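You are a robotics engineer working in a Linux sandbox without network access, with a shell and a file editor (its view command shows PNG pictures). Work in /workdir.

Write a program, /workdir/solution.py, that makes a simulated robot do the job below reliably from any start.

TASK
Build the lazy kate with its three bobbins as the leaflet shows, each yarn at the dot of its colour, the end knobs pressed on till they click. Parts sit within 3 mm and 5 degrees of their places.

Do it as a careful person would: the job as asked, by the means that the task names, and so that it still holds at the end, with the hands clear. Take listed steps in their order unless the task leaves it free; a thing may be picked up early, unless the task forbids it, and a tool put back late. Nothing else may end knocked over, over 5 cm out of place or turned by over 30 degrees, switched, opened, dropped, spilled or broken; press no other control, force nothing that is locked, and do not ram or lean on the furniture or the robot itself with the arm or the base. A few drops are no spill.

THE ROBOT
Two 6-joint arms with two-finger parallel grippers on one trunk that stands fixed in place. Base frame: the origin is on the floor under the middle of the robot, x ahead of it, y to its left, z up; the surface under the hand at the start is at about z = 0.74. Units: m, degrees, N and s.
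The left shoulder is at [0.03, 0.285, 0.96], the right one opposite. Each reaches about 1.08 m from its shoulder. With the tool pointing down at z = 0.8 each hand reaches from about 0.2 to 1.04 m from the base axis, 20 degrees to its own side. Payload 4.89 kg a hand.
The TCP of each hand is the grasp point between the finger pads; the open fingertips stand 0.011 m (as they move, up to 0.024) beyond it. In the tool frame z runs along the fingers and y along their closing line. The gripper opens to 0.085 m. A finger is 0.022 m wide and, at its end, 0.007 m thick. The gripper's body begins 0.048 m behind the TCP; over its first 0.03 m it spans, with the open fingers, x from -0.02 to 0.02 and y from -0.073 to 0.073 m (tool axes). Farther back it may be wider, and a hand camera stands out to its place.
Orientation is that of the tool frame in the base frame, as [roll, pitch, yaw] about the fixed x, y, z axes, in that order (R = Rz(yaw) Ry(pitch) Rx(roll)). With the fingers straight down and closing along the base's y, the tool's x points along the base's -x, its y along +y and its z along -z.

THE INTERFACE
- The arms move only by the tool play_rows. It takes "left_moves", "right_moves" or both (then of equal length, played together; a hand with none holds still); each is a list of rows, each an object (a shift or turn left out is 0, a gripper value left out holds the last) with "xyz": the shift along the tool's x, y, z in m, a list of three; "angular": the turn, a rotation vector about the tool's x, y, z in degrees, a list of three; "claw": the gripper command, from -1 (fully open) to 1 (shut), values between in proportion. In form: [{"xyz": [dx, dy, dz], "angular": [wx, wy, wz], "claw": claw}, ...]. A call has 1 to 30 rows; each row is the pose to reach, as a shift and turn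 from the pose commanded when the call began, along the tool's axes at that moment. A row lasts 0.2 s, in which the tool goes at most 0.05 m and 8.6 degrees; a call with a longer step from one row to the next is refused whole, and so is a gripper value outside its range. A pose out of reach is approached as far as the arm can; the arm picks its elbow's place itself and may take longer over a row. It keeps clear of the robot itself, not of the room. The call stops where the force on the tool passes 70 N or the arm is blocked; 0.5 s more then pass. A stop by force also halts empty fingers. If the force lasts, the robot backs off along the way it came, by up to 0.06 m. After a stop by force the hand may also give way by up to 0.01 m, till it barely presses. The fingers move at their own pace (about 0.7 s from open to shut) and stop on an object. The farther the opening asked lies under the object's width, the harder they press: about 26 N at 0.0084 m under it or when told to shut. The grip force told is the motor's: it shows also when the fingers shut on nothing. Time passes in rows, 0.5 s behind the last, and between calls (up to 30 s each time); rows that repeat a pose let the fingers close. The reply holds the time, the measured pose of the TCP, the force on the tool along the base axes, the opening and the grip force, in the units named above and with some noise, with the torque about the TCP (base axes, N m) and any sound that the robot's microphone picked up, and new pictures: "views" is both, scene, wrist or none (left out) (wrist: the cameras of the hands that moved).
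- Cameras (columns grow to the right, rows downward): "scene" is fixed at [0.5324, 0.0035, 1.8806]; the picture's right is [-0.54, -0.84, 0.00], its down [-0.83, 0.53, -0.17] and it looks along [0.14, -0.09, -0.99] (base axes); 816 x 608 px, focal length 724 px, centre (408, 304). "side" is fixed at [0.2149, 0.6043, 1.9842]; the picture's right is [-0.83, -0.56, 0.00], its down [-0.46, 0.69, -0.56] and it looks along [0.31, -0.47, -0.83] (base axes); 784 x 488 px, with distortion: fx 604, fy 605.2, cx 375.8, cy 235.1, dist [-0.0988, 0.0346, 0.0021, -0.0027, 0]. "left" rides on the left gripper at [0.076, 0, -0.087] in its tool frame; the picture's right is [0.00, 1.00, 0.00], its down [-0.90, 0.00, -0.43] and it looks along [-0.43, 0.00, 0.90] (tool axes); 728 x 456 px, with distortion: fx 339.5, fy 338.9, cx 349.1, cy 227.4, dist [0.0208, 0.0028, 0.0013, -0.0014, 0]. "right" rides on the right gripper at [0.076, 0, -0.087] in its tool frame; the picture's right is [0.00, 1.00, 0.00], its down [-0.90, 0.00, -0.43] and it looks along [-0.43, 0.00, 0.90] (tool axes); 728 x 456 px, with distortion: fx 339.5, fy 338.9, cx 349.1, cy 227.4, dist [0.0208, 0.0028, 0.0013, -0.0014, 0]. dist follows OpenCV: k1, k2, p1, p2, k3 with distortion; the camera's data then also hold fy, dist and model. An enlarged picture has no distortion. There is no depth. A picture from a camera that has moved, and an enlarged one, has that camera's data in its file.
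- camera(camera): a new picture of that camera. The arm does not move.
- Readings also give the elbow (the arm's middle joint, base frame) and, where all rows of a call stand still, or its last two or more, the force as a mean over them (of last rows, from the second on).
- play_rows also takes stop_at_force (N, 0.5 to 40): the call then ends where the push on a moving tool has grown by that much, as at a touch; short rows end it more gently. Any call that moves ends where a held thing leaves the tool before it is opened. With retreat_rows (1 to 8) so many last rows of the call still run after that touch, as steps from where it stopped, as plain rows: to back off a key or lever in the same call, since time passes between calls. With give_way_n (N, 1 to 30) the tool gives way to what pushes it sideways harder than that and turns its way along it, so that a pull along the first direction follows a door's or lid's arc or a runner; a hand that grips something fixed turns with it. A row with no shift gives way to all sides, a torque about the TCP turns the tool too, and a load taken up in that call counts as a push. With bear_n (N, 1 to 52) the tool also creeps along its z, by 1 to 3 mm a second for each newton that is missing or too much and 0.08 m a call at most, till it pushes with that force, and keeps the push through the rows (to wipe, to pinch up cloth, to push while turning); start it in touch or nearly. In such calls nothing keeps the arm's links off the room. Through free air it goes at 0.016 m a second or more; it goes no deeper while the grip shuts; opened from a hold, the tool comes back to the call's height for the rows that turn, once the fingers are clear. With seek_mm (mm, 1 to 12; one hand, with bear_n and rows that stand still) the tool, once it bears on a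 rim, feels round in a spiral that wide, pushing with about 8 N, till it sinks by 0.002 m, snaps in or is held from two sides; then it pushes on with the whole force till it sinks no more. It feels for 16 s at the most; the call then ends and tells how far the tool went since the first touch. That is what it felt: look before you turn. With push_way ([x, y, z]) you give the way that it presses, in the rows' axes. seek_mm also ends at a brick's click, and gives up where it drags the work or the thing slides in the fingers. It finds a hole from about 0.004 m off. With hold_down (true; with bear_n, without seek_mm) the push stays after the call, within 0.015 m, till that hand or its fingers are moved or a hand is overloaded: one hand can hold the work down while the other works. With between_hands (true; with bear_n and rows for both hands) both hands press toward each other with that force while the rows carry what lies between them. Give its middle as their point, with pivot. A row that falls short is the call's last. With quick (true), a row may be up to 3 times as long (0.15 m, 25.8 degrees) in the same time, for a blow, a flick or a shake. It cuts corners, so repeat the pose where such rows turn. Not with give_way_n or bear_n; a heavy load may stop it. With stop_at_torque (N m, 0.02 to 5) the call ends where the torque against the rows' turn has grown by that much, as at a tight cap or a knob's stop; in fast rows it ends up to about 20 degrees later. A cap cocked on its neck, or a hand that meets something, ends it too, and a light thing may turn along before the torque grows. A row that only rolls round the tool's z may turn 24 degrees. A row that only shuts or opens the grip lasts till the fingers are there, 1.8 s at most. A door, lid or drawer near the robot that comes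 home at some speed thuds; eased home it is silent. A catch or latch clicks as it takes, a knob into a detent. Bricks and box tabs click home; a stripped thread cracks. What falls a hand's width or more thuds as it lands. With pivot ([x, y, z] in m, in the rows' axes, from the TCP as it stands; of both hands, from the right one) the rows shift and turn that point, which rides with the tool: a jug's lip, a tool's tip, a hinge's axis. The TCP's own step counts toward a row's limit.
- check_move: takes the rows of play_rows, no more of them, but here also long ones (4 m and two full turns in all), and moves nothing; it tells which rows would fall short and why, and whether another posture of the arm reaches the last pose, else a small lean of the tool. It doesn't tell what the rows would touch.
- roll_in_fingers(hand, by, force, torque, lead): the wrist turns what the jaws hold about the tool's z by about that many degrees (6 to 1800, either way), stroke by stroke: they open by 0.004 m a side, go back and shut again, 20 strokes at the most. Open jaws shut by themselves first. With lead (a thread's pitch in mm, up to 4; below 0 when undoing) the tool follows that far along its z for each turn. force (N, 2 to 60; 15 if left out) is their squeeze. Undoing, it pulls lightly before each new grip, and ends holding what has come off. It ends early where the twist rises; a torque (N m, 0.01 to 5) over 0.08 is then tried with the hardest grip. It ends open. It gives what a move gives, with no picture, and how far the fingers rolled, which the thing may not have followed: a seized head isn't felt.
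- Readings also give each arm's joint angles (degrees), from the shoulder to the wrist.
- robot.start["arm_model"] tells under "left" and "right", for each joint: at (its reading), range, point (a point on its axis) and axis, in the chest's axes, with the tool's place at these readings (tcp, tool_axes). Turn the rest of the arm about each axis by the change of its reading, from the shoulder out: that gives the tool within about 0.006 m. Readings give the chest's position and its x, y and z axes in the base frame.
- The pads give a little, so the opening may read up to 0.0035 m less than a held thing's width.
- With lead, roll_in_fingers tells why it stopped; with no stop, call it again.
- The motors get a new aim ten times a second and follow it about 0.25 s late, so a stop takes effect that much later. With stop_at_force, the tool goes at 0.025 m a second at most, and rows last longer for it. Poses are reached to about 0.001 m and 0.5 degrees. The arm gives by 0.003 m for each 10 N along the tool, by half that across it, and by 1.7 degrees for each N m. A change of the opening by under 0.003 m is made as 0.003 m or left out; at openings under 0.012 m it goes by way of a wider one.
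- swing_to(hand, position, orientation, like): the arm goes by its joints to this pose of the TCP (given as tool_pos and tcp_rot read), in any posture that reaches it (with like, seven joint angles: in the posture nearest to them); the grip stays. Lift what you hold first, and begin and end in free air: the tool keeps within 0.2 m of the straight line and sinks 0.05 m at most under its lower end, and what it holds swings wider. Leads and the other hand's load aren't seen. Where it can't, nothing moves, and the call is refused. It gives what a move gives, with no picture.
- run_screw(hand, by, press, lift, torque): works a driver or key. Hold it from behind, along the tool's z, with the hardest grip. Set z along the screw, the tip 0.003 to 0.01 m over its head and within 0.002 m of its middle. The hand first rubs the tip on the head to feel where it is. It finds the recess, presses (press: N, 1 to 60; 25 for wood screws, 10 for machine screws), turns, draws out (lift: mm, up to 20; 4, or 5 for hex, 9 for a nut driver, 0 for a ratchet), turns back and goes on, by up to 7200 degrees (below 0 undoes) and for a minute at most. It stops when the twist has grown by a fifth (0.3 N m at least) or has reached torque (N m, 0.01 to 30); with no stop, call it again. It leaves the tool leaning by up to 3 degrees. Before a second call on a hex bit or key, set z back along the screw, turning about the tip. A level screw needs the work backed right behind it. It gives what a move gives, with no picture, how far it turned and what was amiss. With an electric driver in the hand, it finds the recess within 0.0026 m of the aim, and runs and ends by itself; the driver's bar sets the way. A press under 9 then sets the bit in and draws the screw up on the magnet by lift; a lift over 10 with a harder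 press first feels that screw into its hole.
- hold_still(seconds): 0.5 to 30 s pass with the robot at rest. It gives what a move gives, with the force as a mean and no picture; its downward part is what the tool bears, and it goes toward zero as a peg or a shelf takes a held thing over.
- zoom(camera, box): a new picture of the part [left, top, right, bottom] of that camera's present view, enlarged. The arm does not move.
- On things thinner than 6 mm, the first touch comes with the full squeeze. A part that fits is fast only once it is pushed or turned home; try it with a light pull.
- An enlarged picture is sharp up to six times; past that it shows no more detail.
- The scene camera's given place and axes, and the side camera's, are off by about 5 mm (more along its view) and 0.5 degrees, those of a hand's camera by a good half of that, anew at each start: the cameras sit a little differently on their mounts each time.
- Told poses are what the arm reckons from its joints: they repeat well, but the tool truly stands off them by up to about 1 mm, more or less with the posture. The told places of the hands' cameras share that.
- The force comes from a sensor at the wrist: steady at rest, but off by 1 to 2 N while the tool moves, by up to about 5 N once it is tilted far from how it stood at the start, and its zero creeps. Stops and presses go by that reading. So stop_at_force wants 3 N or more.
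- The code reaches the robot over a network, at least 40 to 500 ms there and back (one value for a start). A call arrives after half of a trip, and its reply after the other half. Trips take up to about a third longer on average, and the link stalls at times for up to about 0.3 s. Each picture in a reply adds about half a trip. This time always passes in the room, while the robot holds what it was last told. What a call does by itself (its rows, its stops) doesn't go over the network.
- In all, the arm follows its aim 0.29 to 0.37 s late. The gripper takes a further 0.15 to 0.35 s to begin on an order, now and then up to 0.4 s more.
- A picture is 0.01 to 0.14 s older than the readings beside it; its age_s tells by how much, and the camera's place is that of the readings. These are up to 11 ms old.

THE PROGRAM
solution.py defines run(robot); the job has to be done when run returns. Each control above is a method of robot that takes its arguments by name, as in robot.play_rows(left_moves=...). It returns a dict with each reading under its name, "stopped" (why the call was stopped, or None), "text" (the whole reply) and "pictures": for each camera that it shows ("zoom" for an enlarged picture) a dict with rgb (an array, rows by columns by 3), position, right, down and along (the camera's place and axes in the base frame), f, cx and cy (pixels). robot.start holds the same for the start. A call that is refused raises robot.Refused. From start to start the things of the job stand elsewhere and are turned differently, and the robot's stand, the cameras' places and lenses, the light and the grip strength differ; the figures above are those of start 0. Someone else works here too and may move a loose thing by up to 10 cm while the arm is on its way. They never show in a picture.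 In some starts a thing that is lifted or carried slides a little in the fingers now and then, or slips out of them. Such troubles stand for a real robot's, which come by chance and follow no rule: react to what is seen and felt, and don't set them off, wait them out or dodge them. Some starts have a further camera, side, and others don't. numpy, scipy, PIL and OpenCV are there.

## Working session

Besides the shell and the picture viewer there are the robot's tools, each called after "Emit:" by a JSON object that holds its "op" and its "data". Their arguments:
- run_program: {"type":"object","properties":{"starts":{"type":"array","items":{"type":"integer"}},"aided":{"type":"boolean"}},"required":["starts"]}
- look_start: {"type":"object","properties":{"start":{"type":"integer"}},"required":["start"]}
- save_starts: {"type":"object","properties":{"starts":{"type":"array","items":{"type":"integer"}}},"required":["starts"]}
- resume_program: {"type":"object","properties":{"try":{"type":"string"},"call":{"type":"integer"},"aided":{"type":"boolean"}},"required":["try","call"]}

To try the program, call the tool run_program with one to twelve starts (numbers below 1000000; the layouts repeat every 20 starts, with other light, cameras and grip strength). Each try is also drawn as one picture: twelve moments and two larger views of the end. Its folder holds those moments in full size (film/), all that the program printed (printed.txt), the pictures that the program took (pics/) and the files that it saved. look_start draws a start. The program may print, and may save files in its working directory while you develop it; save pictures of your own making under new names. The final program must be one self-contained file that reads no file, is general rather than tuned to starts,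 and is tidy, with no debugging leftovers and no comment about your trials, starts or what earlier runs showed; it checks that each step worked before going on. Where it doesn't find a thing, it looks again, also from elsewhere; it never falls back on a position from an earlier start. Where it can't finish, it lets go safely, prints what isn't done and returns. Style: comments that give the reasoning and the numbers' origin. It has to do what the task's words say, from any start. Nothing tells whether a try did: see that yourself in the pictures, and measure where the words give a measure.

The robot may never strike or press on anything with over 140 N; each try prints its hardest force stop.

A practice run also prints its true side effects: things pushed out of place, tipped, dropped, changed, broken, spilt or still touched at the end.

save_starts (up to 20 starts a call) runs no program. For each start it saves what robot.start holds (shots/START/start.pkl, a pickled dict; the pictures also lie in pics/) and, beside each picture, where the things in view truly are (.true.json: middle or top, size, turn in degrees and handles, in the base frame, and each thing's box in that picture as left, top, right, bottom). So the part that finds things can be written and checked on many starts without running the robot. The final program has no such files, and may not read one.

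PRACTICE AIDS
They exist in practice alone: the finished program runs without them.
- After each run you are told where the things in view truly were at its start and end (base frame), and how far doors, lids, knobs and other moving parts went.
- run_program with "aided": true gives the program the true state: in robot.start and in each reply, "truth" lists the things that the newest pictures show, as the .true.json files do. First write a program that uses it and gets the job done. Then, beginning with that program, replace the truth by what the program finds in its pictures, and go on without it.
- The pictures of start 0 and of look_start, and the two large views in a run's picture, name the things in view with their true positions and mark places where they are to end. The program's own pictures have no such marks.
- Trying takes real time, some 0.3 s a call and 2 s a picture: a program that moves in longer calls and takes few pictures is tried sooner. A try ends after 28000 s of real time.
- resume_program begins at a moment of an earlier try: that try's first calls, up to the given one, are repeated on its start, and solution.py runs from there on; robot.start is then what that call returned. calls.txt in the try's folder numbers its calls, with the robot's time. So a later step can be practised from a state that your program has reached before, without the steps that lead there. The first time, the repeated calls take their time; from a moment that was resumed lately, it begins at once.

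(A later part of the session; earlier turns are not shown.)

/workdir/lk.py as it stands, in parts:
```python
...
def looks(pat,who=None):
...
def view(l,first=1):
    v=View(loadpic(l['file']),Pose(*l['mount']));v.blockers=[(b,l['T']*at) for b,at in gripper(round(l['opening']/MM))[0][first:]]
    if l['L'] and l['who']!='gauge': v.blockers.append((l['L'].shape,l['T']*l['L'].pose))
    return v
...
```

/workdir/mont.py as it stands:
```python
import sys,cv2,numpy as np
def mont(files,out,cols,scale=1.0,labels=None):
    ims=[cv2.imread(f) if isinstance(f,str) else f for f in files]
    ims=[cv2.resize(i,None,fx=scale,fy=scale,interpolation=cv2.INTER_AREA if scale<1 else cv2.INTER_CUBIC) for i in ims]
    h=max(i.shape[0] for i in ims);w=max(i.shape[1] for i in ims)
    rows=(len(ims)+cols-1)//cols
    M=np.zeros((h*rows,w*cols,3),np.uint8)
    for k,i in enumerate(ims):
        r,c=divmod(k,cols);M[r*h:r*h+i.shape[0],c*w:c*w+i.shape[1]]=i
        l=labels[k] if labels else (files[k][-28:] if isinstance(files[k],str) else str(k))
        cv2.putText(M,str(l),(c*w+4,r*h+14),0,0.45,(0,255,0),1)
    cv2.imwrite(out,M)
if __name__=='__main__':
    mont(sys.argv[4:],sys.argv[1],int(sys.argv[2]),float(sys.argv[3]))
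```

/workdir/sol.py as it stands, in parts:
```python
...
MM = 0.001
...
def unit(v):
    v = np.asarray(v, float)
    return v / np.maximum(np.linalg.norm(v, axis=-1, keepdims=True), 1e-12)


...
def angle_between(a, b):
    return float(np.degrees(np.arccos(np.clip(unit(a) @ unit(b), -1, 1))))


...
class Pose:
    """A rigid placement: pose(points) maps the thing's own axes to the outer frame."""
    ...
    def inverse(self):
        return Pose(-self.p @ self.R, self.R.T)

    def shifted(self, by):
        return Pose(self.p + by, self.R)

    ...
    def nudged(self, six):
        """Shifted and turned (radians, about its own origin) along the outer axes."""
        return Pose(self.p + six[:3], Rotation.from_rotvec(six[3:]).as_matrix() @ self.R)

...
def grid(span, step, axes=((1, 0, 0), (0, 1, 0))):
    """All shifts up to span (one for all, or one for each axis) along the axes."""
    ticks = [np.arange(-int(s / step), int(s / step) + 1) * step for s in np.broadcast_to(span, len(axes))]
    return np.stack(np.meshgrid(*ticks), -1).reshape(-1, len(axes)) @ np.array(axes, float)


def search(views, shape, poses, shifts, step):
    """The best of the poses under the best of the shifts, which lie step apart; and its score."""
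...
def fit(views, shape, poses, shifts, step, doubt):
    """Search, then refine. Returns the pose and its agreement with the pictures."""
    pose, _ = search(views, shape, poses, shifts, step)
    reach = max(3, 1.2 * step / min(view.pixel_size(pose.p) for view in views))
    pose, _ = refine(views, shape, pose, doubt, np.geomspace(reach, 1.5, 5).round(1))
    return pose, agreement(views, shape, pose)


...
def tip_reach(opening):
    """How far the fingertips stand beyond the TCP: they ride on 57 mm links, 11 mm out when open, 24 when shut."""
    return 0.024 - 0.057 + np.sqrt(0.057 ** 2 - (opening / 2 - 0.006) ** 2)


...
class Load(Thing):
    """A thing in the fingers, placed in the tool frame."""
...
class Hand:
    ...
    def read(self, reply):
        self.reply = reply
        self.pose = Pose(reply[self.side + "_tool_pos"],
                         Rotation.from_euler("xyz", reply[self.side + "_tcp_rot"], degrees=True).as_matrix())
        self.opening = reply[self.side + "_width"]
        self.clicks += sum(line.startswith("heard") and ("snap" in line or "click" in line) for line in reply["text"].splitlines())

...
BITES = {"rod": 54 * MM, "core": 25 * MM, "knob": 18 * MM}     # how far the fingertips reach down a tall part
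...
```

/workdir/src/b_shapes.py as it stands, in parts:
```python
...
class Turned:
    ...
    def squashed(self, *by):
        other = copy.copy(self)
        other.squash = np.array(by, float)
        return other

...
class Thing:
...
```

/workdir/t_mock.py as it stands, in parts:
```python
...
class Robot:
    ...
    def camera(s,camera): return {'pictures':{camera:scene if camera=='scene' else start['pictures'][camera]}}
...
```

```bash
cd /workdir && cat > t_g.py <<'E'
from lk import *
from multiprocessing import Pool
def gauge(view,T,load,opening,P):
    held=Thing(load.name,T*load.pose)
    shape = held.shape.squashed(1, opening / held.shape.width, 1) if held.kind == "washer" else held.shape
    axes=T.R.T
    pose, score = fit([view], shape, [held.pose], grid(np.array([0.5, 1.5, 2.5]) * MM, 0.5 * MM, axes), 0.5 * MM, [1.5*MM]*3+[1.5]*3)
    tries=[(score*P['bonus'],pose)]
    grip = T * Pose([0, 0, tip_reach(opening) - min(BITES.get(held.kind, 0), 38 * MM) / 2])
    tick = P['tick']*MM/np.linalg.norm(held.hull - grip.p, axis=1).max()
    for k in range(-P['n'],P['n']+1):
        by=k*tick
        if abs(by)>0.35: continue
        tipped=grip.nudged(np.r_[0, 0, 0, axes[1] * by]) * grip.inverse() * held.pose
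        p,s=fit([view],shape,[tipped.shifted(axes[2]*5*MM)],grid(np.array([10,14])*MM,P['step']*MM,axes[::2]),P['step']*MM,[2*MM]*3+[P['rd'](tick)]*3)
        tries.append((s*(1-P['pen']*abs(k)**0.5),p))
    s,p=max(tries,key=lambda t:t[0])
    return Load(load.name,T.inverse()*p),s
P=dict(bonus=1.1,tick=3,n=3,step=1.2,rd=lambda t:1.5,pen=0.05)
for a in sys.argv[1:]: exec(a,P)
LS=[l for l in looks('010_start*',['gauge']) if l['L'].name!='rod']
def one(i):
    l=LS[i];rng=np.random.default_rng(i);v=view(l,4);T=l['T'];L=l['L']
    if L.name=='knob': L=Load('knob',L.pose*Pose([0,0,0.003]))
    t0=time.process_time();ref,s=gauge(v,T,L,l['opening'],P);dt=time.process_time()-t0
    out=[(l['run'],L.name,'nom',(ref.foot-L.foot)*1000,ref.tilt-L.tilt,s,dt)]
    for kind,six in (('x',[rng.choice([-1,1])*rng.uniform(3,9)*MM,0,0,0,0,0]),('z',[0,0,-rng.uniform(3,15)*MM,0,0,0]),('t',[0,0,0,0,rng.choice([-1,1])*np.radians(rng.uniform(2,5 if L.name=='bar' else 12)),0])):
        g=Pose([0,0,0.015]);Q=g.nudged(np.array(six))*g.inverse()*ref.pose
        r,s2=gauge(v,T,Load(L.name,Q),l['opening'],P)
        out.append((l['run'],L.name,kind,(r.foot-ref.foot)*1000,angle_between(r.pose.axis,ref.pose.axis),s2,0))
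    return out
if __name__=='__main__':
    with Pool(8) as p: R=sum(p.map(one,range(len(LS))),[])
    for name in ('washer','whorl','core','flange','bar','knob'):
        line=name
        for kind in('nom','x','z','t'):
            r=[x for x in R if x[1].endswith(name) and x[2]==kind];e=np.array([x[3] for x in r]);t=np.array([abs(x[4]) for x in r]);s=np.array([x[5] for x in r])
            lim=dict(bar=0.7,knob=0.7).get(name,1.5)+(1.5 if kind=='nom' else 0)
            bad=(np.hypot(e[:,0],e[:,1])>lim)|(abs(e[:,2])>3)|(t>(1 if name=='bar' else 4))
            line+=f' | {kind} bad {bad.sum()}/{len(r)} sd {e[~bad].std(0).round(1)} t{np.median(t):.1f}'
            if kind=='nom': line+=f' m{np.median(e,0).round(1)} s{s.min():.2f}-{np.median(s):.2f} {np.mean([x[6] for x in r]):.1f}s';B=[(x[0],x[3].round(1),round(x[4],1)) for x,b in zip(r,bad) if b]
        print(line,B)
E
nproc; time python t_g.py
```

```text
2
washer | nom bad 0/30 sd [0.6 0.6 0.6] t0.8 m[ 0.4 -0.  -0.7] s0.53-0.65 0.2s | x bad 4/30 sd [0.5 0.  0.6] t0.2 | z bad 7/30 sd [0.4 0.  0.5] t0.4 | t bad 3/30 sd [0.5 0.  0.6] t0.7 []
whorl | nom bad 0/30 sd [0.4 0.7 0.5] t0.3 m[-0.4 -0.2  0.4] s0.55-0.63 0.3s | x bad 0/30 sd [0.  0.  0.1] t0.1 | z bad 0/30 sd [0.1 0.  0.1] t0.1 | t bad 1/30 sd [0.2 0.  0.2] t0.4 []
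core | nom bad 1/29 sd [0.6 0.7 0.8] t0.3 m[-0.6 -0.2  0.5] s0.47-0.58 0.3s | x bad 2/29 sd [0.3 0.3 0.9] t0.4 | z bad 0/29 sd [0.2 0.3 0.9] t0.5 | t bad 8/29 sd [0.4 0.3 1.1] t1.1 [('110', array([-0.5, -0.6,  4.8]), 0.4)]
flange | nom bad 0/27 sd [0.5 0.6 0.6] t0.3 m[-0.1 -0.2  0. ] s0.55-0.59 0.3s | x bad 0/27 sd [0. 0. 0.] t0.0 | z bad 0/27 sd [0. 0. 0.] t0.0 | t bad 0/27 sd [0.2 0.  0.3] t0.2 []
bar | nom bad 0/10 sd [0.4 0.5 0.5] t0.2 m[0.2 0.3 0.2] s0.58-0.63 0.2s | x bad 4/10 sd [0.2 0.  0.3] t0.1 | z bad 4/10 sd [0.4 0.  0.5] t0.2 | t bad 7/10 sd [0.  0.  0.1] t1.7 []
knob | nom bad 1/24 sd [0.3 0.5 0.4] t0.2 m[ 0.   0.  -0.1] s0.56-0.66 0.2s | x bad 2/24 sd [0.1 0.  0.1] t0.0 | z bad 1/24 sd [0.1 0.  0.1] t0.0 | t bad 7/24 sd [0.1 0.  0.2] t1.0 [('104', array([-0.8,  0.5, -5.6]), 0.5)]
real	1m6.896s
user	2m4.720s
sys	0m5.992s
```

```bash
cd /workdir && python - <<'E'
s=open('t_g.py').read()
s=s.replace("LS=[l for l in looks('010_start*',['gauge']) if l['L'].name!='rod']","LS=[l for l in looks('010_start*',['gauge']) if l['L'].kind in P.get('only','washer whorl core flange bar knob')]")
s=s.replace("angle_between(r.pose.axis,ref.pose.axis),s2,0))","angle_between(r.pose.axis,ref.pose.axis),s2,(s,round(float(sum(six[:3])*1000+np.degrees(six[4])),1))))")
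s=s.replace("        print(line,B)","            elif P.get('v'): B+=[f'\\n   {x[0]} {kind} {x[6][1]} e{x[3].round(1)} t{x[4]:.1f} s{x[5]:.2f}/{x[6][0]:.2f}' for x,b in zip(r,bad) if b]\n        if r: print(line,*B)")
s=s.replace("        line=name\n","        line=name\n        if not any(x[1].endswith(name) for x in R): continue\n")
open('t_g.py','w').write(s)
E
time python t_g.py "only='washer core bar knob'" v=1; grep -n "fit gauge" -A1 runs/010_start104/log.txt | tail -9 | cut -c1-150; grep TRUTH runs/010_start104/log.txt | tail -3
```

```text
washer | nom bad 0/30 sd [0.6 0.6 0.6] t0.8 m[ 0.4 -0.  -0.7] s0.53-0.65 0.2s | x bad 6/30 sd [0.5 0.  0.6] t0.3 | z bad 4/30 sd [0.6 0.  0.7] t0.4 | t bad 0/30 sd [0.5 0.  0.6] t0.5 
   101 x 8.7 e[ 1.7 -0.1 -2.1] t2.1 s0.51/0.61 
   101 x 8.1 e[ 1.5  0.2 -1.8] t2.1 s0.54/0.63 
   102 x 5.6 e[ 2.8  0.1 -3. ] t1.1 s0.41/0.64 
   104 x 4.4 e[ 1.6 -0.  -2.2] t4.5 s0.45/0.64 
   104 x 8.3 e[ 4.1 -0.2 -4.8] t0.6 s0.37/0.53 
   110 x 8.9 e[ 0.8 -0.1 -0.7] t13.7 s0.39/0.60 
   101 z -5.3 e[ 6.4 -0.  -6.9] t2.4 s0.40/0.61 
   104 z -12.2 e[ 6.5 -0.2 -7.3] t2.7 s0.35/0.53 
   107 z -5.9 e[ 1.5 -0.  -1.2] t6.8 s0.47/0.62 
   110 z -11.2 e[ 2.1 -0.1 -2.3] t1.5 s0.38/0.60
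core | nom bad 1/29 sd [0.6 0.7 0.8] t0.3 m[-0.6 -0.2  0.5] s0.47-0.58 0.3s | x bad 2/29 sd [0.3 0.3 0.8] t0.3 | z bad 0/29 sd [0.3 0.3 0.7] t0.2 | t bad 7/29 sd [0.5 0.2 0.8] t1.1 ('110', array([-0.5, -0.6,  4.8]), 0.4) 
   100 x 6.1 e[-1.  -0.   3.1] t0.1 s0.48/0.58 
   107 x -3.2 e[-3.3  0.   1.8] t1.4 s0.51/0.52 
   100 t 2.8 e[ 2.2 -0.3 -0.6] t1.6 s0.51/0.58 
   102 t 2.9 e[ 2.1  0.4 -0.8] t1.2 s0.58/0.61 
   105 t 5.1 e[ 3.  -0.6  0.9] t3.5 s0.51/0.55 
   105 t 2.6 e[ 3.2  0.2 -1. ] t3.0 s0.45/0.47 
   106 t 11.7 e[3.2 0.1 0.6] t12.4 s0.49/0.54 
   107 t -11.9 e[ 0.9 -0.1 -3.2] t1.5 s0.40/0.52 
   111 t 6.8 e[4.5 1.1 1.4] t5.6 s0.47/0.53
bar | nom bad 0/10 sd [0.4 0.5 0.5] t0.2 m[0.2 0.3 0.2] s0.58-0.63 0.2s | x bad 6/10 sd [0.4 0.  0.5] t0.2 | z bad 6/10 sd [0.2 0.  0.3] t0.3 | t bad 8/10 sd [0. 0. 0.] t2.1 
   100 x 8.4 e[-0.5 -0.1  1.3] t2.0 s0.61/0.62 
   102 x 4.2 e[ 0.7  0.  -1. ] t0.3 s0.51/0.59 
   104 x 6.4 e[-1.1  0.   1.5] t0.0 s0.53/0.63 
   105 x -5.6 e[-1.1 -0.   1.5] t0.1 s0.59/0.63 
   106 x 6.4 e[ 0.9 -0.1 -0.9] t1.2 s0.57/0.62 
   109 x 3.0 e[ 2.1 -0.1 -2.6] t0.1 s0.68/0.67 
   100 z -12.3 e[ 0.8 -0.  -0.7] t0.9 s0.62/0.62 
   102 z -4.1 e[ 0.8  0.  -1.1] t0.4 s0.55/0.59 
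   104 z -7.5 e[ 1.2 -0.2 -1.6] t0.4 s0.55/0.63 
   105 z -13.3 e[ 1.9 -0.1 -2.4] t0.3 s0.59/0.63 
   107 z -12.4 e[-0.5 -0.   1.1] t1.4 s0.61/0.69 
   111 z -11.8 e[ 2.6  0.1 -3.2] t0.3 s0.72/0.79 
   100 t 3.1 e[-0.1  0.   0.8] t2.0 s0.56/0.65 
   100 t 2.7 e[ 1.  -0.1 -0.6] t2.6 s0.72/0.62 
   102 t -4.0 e[-0.  -0.  -0.8] t3.2 s0.53/0.59 
   104 t -3.0 e[-1.  -0.   0.7] t2.4 s0.53/0.63 
   105 t 4.1 e[ 1.1 -0.  -0.5] t3.1 s0.63/0.63 
   106 t 2.0 e[ 0.8 -0.  -0.5] t1.9 s0.64/0.62 
   107 t 2.9 e[-0.   0.   0.7] t2.1 s0.61/0.69 
   111 t 2.1 e[ 0.1 -0.1  0.2] t1.5 s0.78/0.79
knob | nom bad 1/24 sd [0.3 0.5 0.4] t0.2 m[ 0.   0.  -0.1] s0.56-0.66 0.2s | x bad 1/24 sd [0.1 0.  0.1] t0.0 | z bad 2/24 sd [0.1 0.  0.1] t0.1 | t bad 6/24 sd [0.2 0.  0.5] t0.6 ('104', array([-0.8,  0.5, -5.6]), 0.5) 
   109 x 4.8 e[-5.9 -0.  10. ] t0.3 s0.33/0.61 
   106 z -5.6 e[-1.   0.   2.3] t1.7 s0.55/0.59 
   109 z -6.2 e[-6.5  0.  11. ] t0.3 s0.34/0.61 
   102 t -5.7 e[-0.1  0.1 -1. ] t4.7 s0.52/0.66 
   106 t 4.3 e[-0.8 -0.   2.1] t2.2 s0.60/0.59 
   107 t 7.1 e[ 0.6 -0.2  0.6] t6.5 s0.56/0.66 
   107 t 5.2 e[ 0.3 -0.1  0.6] t4.7 s0.59/0.67 
   109 t -11.9 e[-0.5 -0.4 -1.8] t10.6 s0.43/0.61 
   111 t -4.9 e[-0.   0.1 -0.9] t4.2 s0.57/0.70
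549-    gauge [-0.  -0.1  8.4] [-0.5 -0.1]
--
583:    fit gauge 0.55 [0.6773 0.04   0.9525] d [0.3 0.3 0.2] lean [0.2 0.2] n1 0.0s
584:    fit gauge 0.24 [0.6739 0.0402 0.9384] d [ -3.1   0.6 -14. ] lean [-14.    0.2] n5 0.1s
585-    gauge [-0.1  0.3  9.5] [-0.2  0.3]
--
616:    fit gauge 0.26 [0.7638 0.0778 0.9534] d [ 0.4 -1.6  1.6] lean [ 0.  -0.1] n1 0.0s
617:    fit gauge 0.34 [0.7638 0.0795 0.9384] d [  0.4   0.1 -13.4] lean [-13.8   0.7] n5 0.1s
618-    gauge [-0.3  0.1 22.4] [13.9  0.7]
    TRUTH bobbin flange d [-0.6  0.7  1.4] tilt 0
    TRUTH bobbin flange d [-0.7 -0.   1. ] tilt 1
    TRUTH bobbin flange d [0.1 0.4 1.9] tilt 1
real	0m40.951s
user	1m16.987s
sys	0m3.318s
```

```bash
cd /workdir && python - <<'E'
s=open('t_g.py').read()
a=s.index("    grip = T");b=s.index("    s,p=max")
s=s[:a]+'''    def tipped(pose,by):
        middle=Pose(pose(held.shape.middle))
        return middle.nudged(np.r_[0, 0, 0, axes[1] * by]) * middle.inverse() * pose
    tick = P['tick']*MM/np.linalg.norm(held.shape.half[::2])
    sight=unit(held.middle-view.camera.p)
    for k in range(-P['n'],P['n']+1):
        by=k*tick
        if abs(by)>0.35: continue
        p,s=search([view],shape,[tipped(held.pose,by).shifted(axes[2]*4*MM)],grid(np.array([12,14])*MM,P['step']*MM,axes[::2]),P['step']*MM)
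        p,s=fit([view],shape,[p],grid(np.array([1.2,1.2,1.6])*MM,P['fine']*MM,[np.cross(sight,axes[1]),axes[1],5*sight]),P['fine']*MM,[2*MM]*3+[P['rd'](tick)]*3)
        tries.append((s*(1-P['pen']*abs(k)**0.5),p))
'''+s[b:]
s=s.replace("P=dict(bonus=1.1,tick=3,n=3,step=1.2,rd=lambda t:1.5,pen=0.05)","P=dict(bonus=1.1,tick=1.2,n=4,step=1.2,rd=lambda t:2,pen=0.03,fine=0.3)")
open('t_g.py','w').write(s)
E
time python t_g.py "only='washer core knob'" v=1
cat > t_a.py <<'E'
from lk import *
L=[l for l in looks('010_start104',['gauge','pick','confirm'])][-9:]
mont([cv2.imread(l['file']) for l in L],'v/a.png',3,0.6,[l['who'] for l in L])
E
python t_a.py; tail -42 runs/010_start104/log.txt | grep -v "options\|look " | cut -c1-190
```

```text
washer | nom bad 0/30 sd [0.6 0.6 0.6] t0.8 m[ 0.4 -0.  -0.7] s0.53-0.65 0.4s | x bad 2/30 sd [0.3 0.  0.4] t0.2 | z bad 5/30 sd [0.4 0.1 0.5] t0.3 | t bad 0/30 sd [0.4 0.  0.5] t0.4 
   101 x 4.2 e[ 2.   0.  -2.8] t5.6 s0.43/0.61 
   107 x 6.4 e[ 1.2  0.  -1.7] t4.6 s0.48/0.62 
   101 z -12.9 e[ 2.   0.  -2.8] t5.6 s0.43/0.61 
   106 z -13.3 e[ 1.6 -0.1 -1.3] t7.4 s0.44/0.66 
   107 z -9.2 e[ 2.7 -0.  -2.5] t8.1 s0.44/0.62 
   110 z -11.1 e[ 3.3 -0.3 -3.9] t0.3 s0.39/0.60 
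   110 z -13.4 e[ 1.1 -0.1 -1.6] t4.7 s0.48/0.64
core | nom bad 1/29 sd [0.6 0.7 0.8] t0.3 m[-0.6 -0.2  0.5] s0.47-0.58 0.5s | x bad 2/29 sd [0.4 0.2 0.7] t0.3 | z bad 2/29 sd [0.3 0.2 0.8] t0.2 | t bad 11/29 sd [0.4 0.2 0.7] t1.1 ('110', array([-0.5, -0.7,  4.7]), 0.5) 
   105 x -5.4 e[-0.4 -0.  -3.4] t1.9 s0.42/0.47 
   111 x -3.4 e[-2.8  0.4  1.5] t1.2 s0.55/0.59 
   102 z -6.4 e[ 1.9  0.2 -1.9] t0.4 s0.49/0.53 
   105 z -13.7 e[ 0.1  0.2 -3.5] t1.6 s0.46/0.47 
   102 t -2.8 e[-2.3  0.1 -1.2] t3.0 s0.50/0.53 
   104 t -9.1 e[-3.2 -0.4  0.8] t2.7 s0.47/0.58 
   104 t 2.3 e[ 1.6  0.5 -0.4] t1.2 s0.59/0.62 
   105 t -11.5 e[-7.4  0.3  1.7] t6.0 s0.41/0.55 
   105 t 9.0 e[ 2.9  0.1 -1.5] t1.4 s0.43/0.60 
   106 t -11.7 e[-13.7   0.    0.5] t9.8 s0.38/0.59 
   106 t 10.1 e[ 2.9  0.8 -0.4] t9.9 s0.45/0.54 
   106 t 8.2 e[7.3 0.3 1.1] t6.9 s0.44/0.54 
   107 t -11.3 e[-6.7  0.1 -2. ] t6.4 s0.40/0.61 
   110 t -11.9 e[-1.5 -0.1 -6.1] t4.8 s0.40/0.54 
   111 t -10.4 e[-5.1  0.2  0.6] t3.3 s0.42/0.53
knob | nom bad 1/24 sd [0.3 0.5 0.4] t0.2 m[ 0.   0.  -0.1] s0.56-0.66 0.4s | x bad 1/24 sd [0.1 0.  0.1] t0.0 | z bad 1/24 sd [0.1 0.  0.1] t0.0 | t bad 4/24 sd [0.  0.  0.3] t0.1 ('104', array([-0.7,  0.5, -5.7]), 0.4) 
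   109 x -6.1 e[-5.8 -0.  11.1] t5.3 s0.38/0.61 
   109 z -7.5 e[-2.4  0.1  4.9] t3.1 s0.40/0.61 
   100 t 5.7 e[ 0.3 -0.   0.7] t5.1 s0.62/0.69 
   102 t -7.2 e[-0.2  0.1 -1.2] t6.2 s0.56/0.64 
   104 t -7.9 e[-0.3  0.3 -1.3] t7.0 s0.54/0.60 
   105 t 5.1 e[0.3 0.1 0.6] t4.7 s0.61/0.68
   l 510.6 lower [0.6424 0.0399 0.9179] e [ 0.2 -0.2  3. ] [-0.3  0.1 -0.1] F [-0.1, 0.0, 7.2] w 0.0223 {'stop_at_force': 7} 
    lower depth 11.0 of 14.0 off [-0.3  0.5]
   l 513.4 release [0.6425 0.0398 0.9691] e [-0.6  0.6 -1.3] [-0.2  0.2 -0. ] F [-0.3, 0.0, -0.5] w 0.0351 {'opening': np.float64(0.035)} 
    fit confirm 0.72 [0.6421 0.04   0.9117] d [-0.8 -0.   2.3] lean [ 0.2 -0. ] n1 0.0s
== press [1]
   l 515.7 fly [0.6429 0.04   0.9411] e [-1.1  0.3 -0.8] [0.1 0.1 0.1] F [-0.2, -0.2, 0.2] w 0.0 {'opening': 0} 
   l 519.8 press [0.6429 0.04   0.8981] e [ 1.3 -0.4 38.4] [-0.2 -0.2  0.1] F [-0.2, -0.3, 4.5] w 0.0 {'stop_at_force': 36} ['heard: snap', "stopped in row 17 (left hand): the force on the t
   l 520.9 press [0.6429 0.04   0.9581] e [-1.4  0.6 -1. ] [0.2 0.1 0.1] F [-0.3, -0.2, -0.5] w 0.0  
== add ['knob', 2]
   l 523.8 fly [0.6094 0.3797 0.9541] e [-0.2  0.2  0.5] [ 0.2  0.2 -0. ] F [-0.3, -0.7, 0.0] w 0.0348 {'opening': np.float64(0.035)} 
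    fit locate 0.74 [0.6102 0.3797 0.7879] d [0.7 0.  0.5] lean [0.2 0. ] n1 0.0s
   l 525.7 hover_over [0.6102 0.3797 0.8227] e [0.  0.3 0.5] [ 0.2  0.2 -0.1] F [-0.7, -0.1, 0.6] w 0.0348  
    fit locate 0.67 [0.61   0.3798 0.7884] d [-0.3  0.   1. ] lean [ 0.1 -0. ] n1 0.1s
   l 528.0 pick [0.61   0.3798 0.7971] e [0.5 0.3 0.5] [ 0.2  0.2 -0.1] F [-0.2, -0.4, 0.7] w 0.0348 {'stop_at_force': 8} 
   l 529.7 pick [0.6102 0.3799 0.7973] e [-0.   0.2  0.1] [-0.3 -0.2  0. ] F [-0.4, 0.3, 0.4] w 0.0223 {'opening': 0} 
    pick [ 0.2 -0.   9. ] [-0.1 -0. ]
   l 533.7 fly [0.7643 0.0799 0.9614] e [-0.7 -0.5 -0.6] [ 0.   0.2 -0. ] F [-0.8, -0.7, 0.2] w 0.022 {'opening': None} 
    fit gauge 0.26 [0.7638 0.0778 0.9534] d [ 0.4 -1.6  1.6] lean [ 0.  -0.1] n1 0.0s
    fit gauge 0.34 [0.7638 0.0795 0.9384] d [  0.4   0.1 -13.4] lean [-13.8   0.7] n5 0.1s
    gauge [-0.3  0.1 22.4] [13.9  0.7]
    fit sight_tip 0.54 [0.7288 0.0806 0.9034] d [-0.3  0.7  0. ] lean [0.  0.1] n1 0.0s
   l 535.9 lower [0.7339 0.0803 0.9562] e [-0.3 -0.1 -0.4] [-0.  -0.2 -0.1] F [-1.0, 0.3, 0.4] w 0.022  
   l 539.2 lower [0.7338 0.0802 0.9305] e [-0.5  0.2  0. ] [-0.  -0.1 -0.1] F [-0.9, 0.4, -0.1] w 0.022 {'stop_at_force': 7} 
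    lower depth 13.7 of 14.0 off [ 0.5 -0.1]
   l 541.5 release [0.7336 0.0803 0.9805] e [ 0.  -0.1  0.1] [-0.1 -0.2 -0. ] F [-0.5, 0.5, 0.0] w 0.0351 {'opening': np.float64(0.035)} 
    fit confirm 0.32 [0.731  0.0806 0.9137] d [1.9 0.7 4.2] lean [-0.   0.1] n1 0.0s
== press [2]
   l 543.6 fly [0.7291 0.0799 0.9411] e [-0.1  0.   2.4] [ 0.  -0.1  0. ] F [0.1, -0.5, 6.2] w 0.0 {'opening': 0} 
   l 548.0 press [0.7291 0.0799 0.8981] e [ 0.7 -0.8 38.3] [-0.1 -0.5 -0.2] F [-2.0, -0.9, 5.5] w 0.0 {'stop_at_force': 36} ['heard: snap', "stopped in row 19 (left hand): the force on the t
   l 549.1 press [0.7291 0.0799 0.9581] e [-1.1  1.  -1.4] [ 0.3  0.5 -0.2] F [-0.9, -0.6, 0.5] w 0.0  
   l 553.0 fly [0.33 0.55 1.12] e [-1.2 -1.6  2.7] [0.4 0.3 0.1] F [-0.1, -0.7, 0.1] w 0.0 {'opening': None} 
real	1m10.030s
user	2m16.062s
sys	0m2.200s
```

View /workdir/v/a.png

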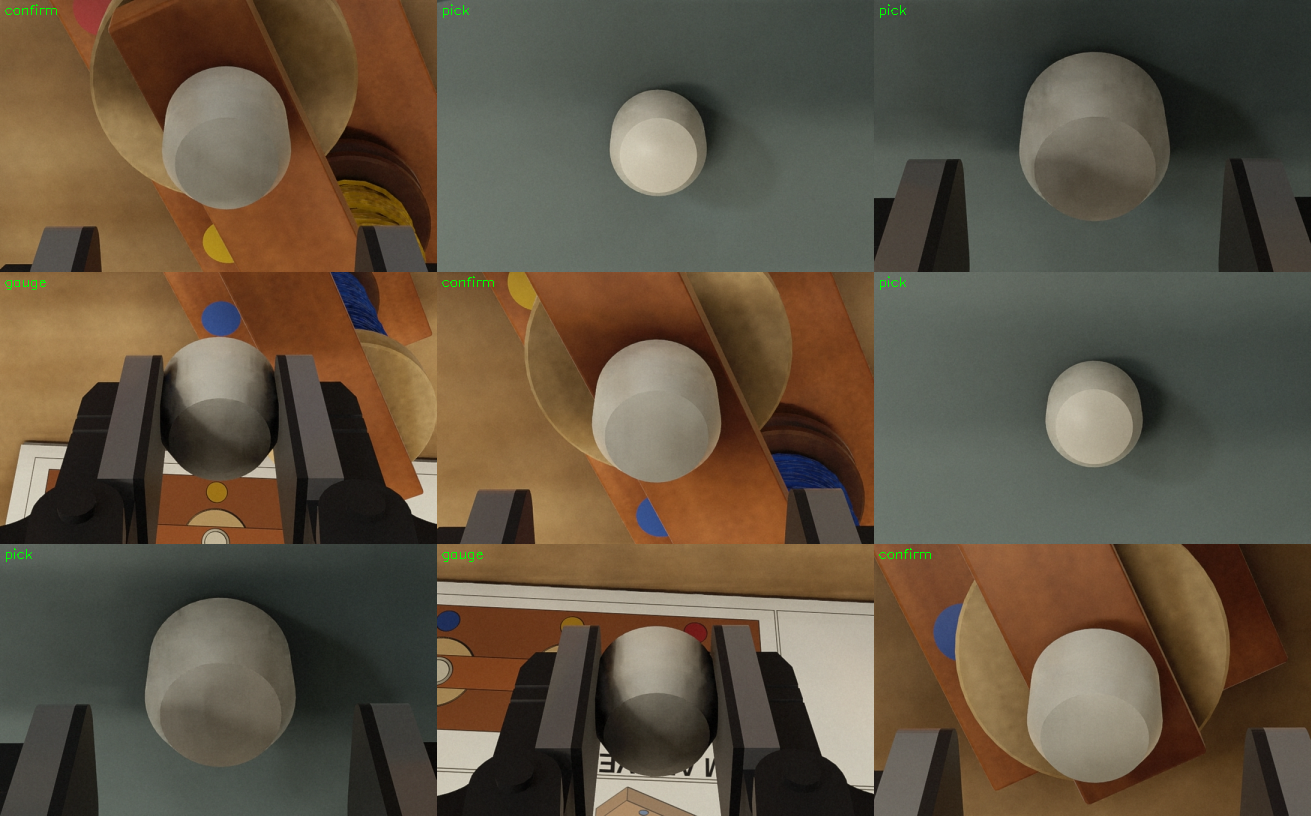

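```bash
cd /workdir && python - <<'E'
s=open('t_g.py').read()
a=s.index("    for k in range(-P['n']");b=s.index("    s,p=max")
s=s[:a]+'''    ways=[np.cross(sight,axes[1]),axes[1],5*sight]
    p,s=fit([view],shape,[held.pose],grid(np.array([15,1.2,2.8])*MM,P['fine']*MM,ways),P['fine']*MM,[2*MM]*3+[1.5]*3)
    tries.append((s,p));slid=p
    for k in (-4,-3,-2,-1,1,2,3,4):
        by=k*tick
        if abs(by)>0.3: continue
        p,s=search([view],shape,[tipped(slid,by)],grid(np.array([6,0,2])*MM,0.8*MM,ways),0.8*MM)
        p,s=fit([view],shape,[p],grid(np.array([1.2,0.4,1.2])*MM,P['fine']*MM,ways),P['fine']*MM,[2*MM]*3+[2]*3)
        tries.append((s*P['pen'],p))
'''+s[b:]
s=s.replace("tick=1.2,n=4,step=1.2,rd=lambda t:2,pen=0.03,fine=0.3","tick=2,pen=0.95,fine=0.4").replace("-rng.uniform(3,15)*MM","rng.choice([-1,1])*rng.uniform(3,15)*MM")
open('t_g.py','w').write(s)
E
time python t_g.py "only='washer core knob'" v=1
```

```text
washer | nom bad 0/30 sd [0.6 0.6 0.6] t0.8 m[ 0.4 -0.  -0.7] s0.53-0.65 0.3s | x bad 0/30 sd [0.2 0.  0.3] t0.2 | z bad 0/30 sd [0.2 0.  0.3] t0.2 | t bad 1/30 sd [0.5 0.  0.5] t0.3 
   107 t 7.5 e[ 2.3 -0.1 -2.3] t6.8 s0.54/0.62
core | nom bad 1/29 sd [0.6 0.7 0.8] t0.3 m[-0.6 -0.2  0.5] s0.47-0.58 0.4s | x bad 4/29 sd [0.3 0.3 0.6] t0.3 | z bad 1/29 sd [0.3 0.2 0.5] t0.1 | t bad 7/29 sd [0.5 0.3 0.8] t1.0 ('110', array([-0.5, -0.1,  4.7]), 0.3) 
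   102 x 7.3 e[ 1.8  0.2 -1.7] t0.4 s0.49/0.53 
   106 x 3.5 e[ 2.9 -0.5 -3.3] t0.6 s0.51/0.54 
   110 x 3.0 e[ 2.3 -0.  -2.6] t0.5 s0.50/0.54 
   111 x -3.4 e[-2.8  0.4  1.5] t1.2 s0.55/0.59 
   106 z 6.3 e[ 3.1 -0.4 -3.4] t0.4 s0.49/0.54 
   100 t 2.9 e[1.7 0.4 0.3] t1.6 s0.60/0.61 
   100 t 2.5 e[ 2.  -0.4 -0. ] t1.6 s0.59/0.66 
   102 t -11.7 e[-1.9  1.2  0.2] t1.6 s0.42/0.53 
   104 t 2.5 e[ 1.6  0.5 -0.4] t1.2 s0.59/0.62 
   106 t -11.3 e[-4.1  0.   0.9] t2.6 s0.45/0.54 
   107 t 3.0 e[ 2.5 -0.   0.1] t2.2 s0.57/0.61 
   111 t -2.9 e[-3.   0.5  0.5] t2.5 s0.55/0.59
knob | nom bad 1/24 sd [0.3 0.5 0.4] t0.2 m[ 0.   0.  -0.1] s0.56-0.66 0.3s | x bad 0/24 sd [0.1 0.  0.1] t0.0 | z bad 1/24 sd [0.1 0.  0.1] t0.0 | t bad 3/24 sd [0.  0.  0.1] t0.1 ('104', array([-0.7,  0.5, -5.7]), 0.4) 
   105 z 4.6 e[-1.  -0.1  1.8] t0.2 s0.65/0.68 
   100 t 5.0 e[0.3 0.1 0.6] t4.3 s0.58/0.67 
   102 t -6.1 e[-0.1  0.1 -1.1] t5.1 s0.56/0.64 
   106 t 8.6 e[-0.9  0.   2.2] t2.0 s0.52/0.59
real	0m52.575s
user	1m35.922s
sys	0m6.147s
```

```bash
cd /workdir && python - <<'E'
s=open('t_g.py').read()
a=s.index("    p,s=fit([view],shape,[held.pose],grid(np.array([15");b=s.index("    s,p=max")
s=s[:a]+'''    slid,s=search([view],shape,[held.pose],grid(np.array([15,1.2,2.8])*MM,P['fine']*MM,ways),P['fine']*MM)
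    for d,k in itertools.product(P['ds'],P['ks']):
        p,s=fit([view],shape,[slid.nudged(np.r_[sight*d*MM,axes[1]*np.radians(k)])],grid(np.array([1.2,0.4])*MM,P['fine']*MM,ways[:2]),P['fine']*MM,[2*MM]*3+[2]*3)
        tries.append((s*P['pen']**abs(k),p))
'''+s[b:]
s=s.replace("tick=2,pen=0.95,fine=0.4","tick=2,pen=0.992,fine=0.4,ds=(-3.5,0,3.5),ks=(-12,-8,-4,0,4,8,12)")
open('t_g.py','w').write(s)
E
time python t_g.py v=1 | cut -c1-250
```

```text
washer | nom bad 0/30 sd [0.6 0.6 0.6] t0.8 m[ 0.4 -0.  -0.7] s0.53-0.65 0.6s | x bad 0/30 sd [0.4 0.  0.5] t0.2 | z bad 0/30 sd [0.4 0.  0.6] t0.2 | t bad 11/30 sd [0.4 0.  0.4] t1.0 
   100 t -10.1 e[-1.9 -0.   1.1] t9.4 s0.45/0.71 
   101 t 4.1 e[ 1.7 -0.1 -2. ] t1.8 s0.55/0.58 
   101 t -11.7 e[ 2.3 -0.4 -2.4] t15.1 s0.38/0.61 
   101 t 5.1 e[ 1.8  0.1 -2.2] t2.7 s0.62/0.63 
   102 t -10.1 e[ 6.1  0.  -6. ] t10.3 s0.42/0.63 
   104 t -10.5 e[ 0.1  0.1 -0.4] t18.0 s0.39/0.64 
   104 t -7.9 e[-1.5 -0.1  1.7] t6.8 s0.44/0.53 
   106 t -11.3 e[ 3.8 -0.  -3.1] t11.7 s0.36/0.55 
   107 t -9.0 e[-2.1 -0.   1.5] t8.8 s0.41/0.65 
   109 t 11.6 e[ 2.8 -0.  -3.4] t11.1 s0.32/0.65 
   111 t -10.4 e[-2.7 -0.4  2.5] t9.3 s0.43/0.67
whorl | nom bad 0/30 sd [0.4 0.7 0.5] t0.3 m[-0.4 -0.2  0.4] s0.55-0.63 0.6s | x bad 0/30 sd [0.1 0.  0.1] t0.1 | z bad 0/30 sd [0.1 0.  0.2] t0.1 | t bad 5/30 sd [0.2 0.  0.3] t0.5 
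   104 t -11.3 e[-0.8  0.1  2. ] t6.3 s0.46/0.60 
   105 t -8.9 e[-0.6 -0.2  2.1] t9.4 s0.43/0.64 
   107 t -8.6 e[-0.8  0.1  2.3] t9.3 s0.42/0.61 
   110 t -8.6 e[-1.   0.   1.8] t7.3 s0.44/0.59 
   111 t -11.5 e[1.1 0.  0.7] t10.4 s0.36/0.64
core | nom bad 1/29 sd [0.6 0.7 0.8] t0.3 m[-0.6 -0.2  0.5] s0.47-0.58 0.6s | x bad 3/29 sd [0.4 0.2 0.7] t0.2 | z bad 0/29 sd [0.3 0.2 0.6] t0.2 | t bad 17/29 sd [0.5 0.2 1.2] t2.5 ('110', array([-0.9,  0.3,  5.9]), 0.4) 
   106 x -3.4 e[-3.   0.9  2.4] t0.5 s0.55/0.59 
   106 x 3.1 e[ 2.3 -0.  -2. ] t0.1 s0.49/0.54 
   111 x -3.6 e[-3.3  0.1  1.7] t1.4 s0.54/0.59 
   101 t 8.5 e[ 2.  -1.2  5.4] t12.6 s0.34/0.53 
   101 t -7.6 e[-7.1  0.3 -0.6] t7.8 s0.38/0.60 
   102 t -8.8 e[-3.2 -0.8  1.2] t1.8 s0.36/0.51 
   102 t -7.9 e[  2.7  -0.1 -10.7] t7.0 s0.39/0.61 
   104 t 8.6 e[ 7.2 -0.5  2.2] t8.6 s0.37/0.62 
   105 t 4.0 e[ 2.7 -0.6  0.2] t2.5 s0.54/0.55 
   105 t -10.6 e[-10.3   0.3  -1.5] t10.2 s0.35/0.47 
   105 t 11.4 e[ 9.3 -0.4  1.7] t10.6 s0.33/0.60 
   106 t -2.9 e[-1.6  1.1  2.1] t1.0 s0.50/0.59 
   106 t -6.4 e[-6.   0.5 -0.4] t5.8 s0.45/0.54 
   107 t 3.8 e[ 2.8 -0.3 -0.1] t2.3 s0.56/0.65 
   109 t 2.8 e[2.5 0.1 0.8] t2.6 s0.48/0.57 
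   109 t -6.6 e[ 1.9 -0.1 -6.9] t3.2 s0.45/0.64 
   110 t 5.2 e[2.  0.3 1.7] t3.3 s0.47/0.59 
   110 t -2.8 e[ 0.6  0.1 -3.2] t2.6 s0.48/0.54 
   111 t 7.4 e[5.6 0.7 1.5] t6.4 s0.45/0.53 
   111 t 9.7 e[8.2 0.3 2.1] t9.6 s0.34/0.59
flange | nom bad 0/27 sd [0.5 0.6 0.6] t0.3 m[-0.1 -0.2  0. ] s0.55-0.59 0.6s | x bad 0/27 sd [0.1 0.  0.1] t0.0 | z bad 0/27 sd [0. 0. 0.] t0.0 | t bad 5/27 sd [0.1 0.  0.1] t0.2 
   104 t -9.9 e[-1.4  0.1 -0.7] t9.3 s0.34/0.59 
   105 t 11.8 e[ 0.6 -0.  -2.2] t12.3 s0.27/0.59 
   107 t -11.7 e[-0.9  0.1  2.2] t11.5 s0.36/0.62 
   109 t -8.1 e[0.5 0.  0.9] t4.8 s0.35/0.62 
   110 t 9.5 e[1.6 0.  0.1] t8.7 s0.32/0.57
bar | nom bad 1/10 sd [0.4 0.5 0.4] t0.2 m[0.2 0.3 0.2] s0.58-0.63 0.4s | x bad 3/10 sd [0.3 0.  0.3] t0.2 | z bad 3/10 sd [0.2 0.  0.2] t0.1 | t bad 8/10 sd [0.1 0.  0. ] t2.1 ('100', array([ 0.9,  0.1, -1.3]), 3.3) 
   104 x 7.3 e[ 0.7 -0.1 -1. ] t0.2 s0.57/0.63 
   106 x 5.8 e[ 0.9 -0.1 -1.2] t0.2 s0.58/0.62 
   111 x 5.3 e[ 1.1  0.1 -1.4] t0.0 s0.73/0.79 
   100 z -5.3 e[-1.3 -0.   1.7] t0.5 s0.59/0.65 
   107 z 12.4 e[-0.9  0.   1.5] t0.8 s0.63/0.69 
   111 z 8.1 e[ 2.   0.2 -2.5] t0.2 s0.74/0.79 
   100 t -3.0 e[-0.5  0.1  0.1] t2.2 s0.66/0.65 
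   102 t 3.0 e[ 0.2 -0.   0.4] t2.4 s0.56/0.59 
   104 t 2.3 e[ 0.8 -0.1 -0.7] t1.7 s0.56/0.63 
   105 t -3.4 e[-0.9  0.1  0.4] t2.8 s0.61/0.63 
   106 t 4.6 e[ 1.7 -0.1 -1.3] t3.0 s0.55/0.62 
   107 t -2.9 e[-0.5  0.1  0. ] t2.0 s0.64/0.69 
   109 t 3.5 e[ 2.  -0.1 -2.5] t0.1 s0.60/0.67 
   111 t -4.7 e[ 1.7  0.1 -2.9] t2.6 s0.72/0.79
knob | nom bad 1/24 sd [0.3 0.5 0.4] t0.2 m[ 0.   0.  -0.1] s0.56-0.66 0.5s | x bad 2/24 sd [0.1 0.  0.1] t0.1 | z bad 2/24 sd [0.1 0.  0.1] t0.1 | t bad 2/24 sd [0.1 0.  0.1] t0.2 ('104', array([-0.8,  0.5, -5.6]), 0.5) 
   104 x -3.1 e[-1.3  0.1  2.5] t1.2 s0.56/0.56 
   106 x 7.2 e[-1.   0.   2.3] t1.9 s0.55/0.59 
   102 z 4.6 e[-0.9 -0.   1.7] t0.7 s0.67/0.66 
   106 z -11.3 e[-1.   0.   2.3] t1.8 s0.55/0.59 
   102 t -11.3 e[-0.5  0.2 -1.6] t9.8 s0.55/0.64 
   106 t 8.6 e[-0.9  0.   2.4] t2.2 s0.52/0.59
real	2m45.158s
user	5m14.193s
sys	0m10.229s
```

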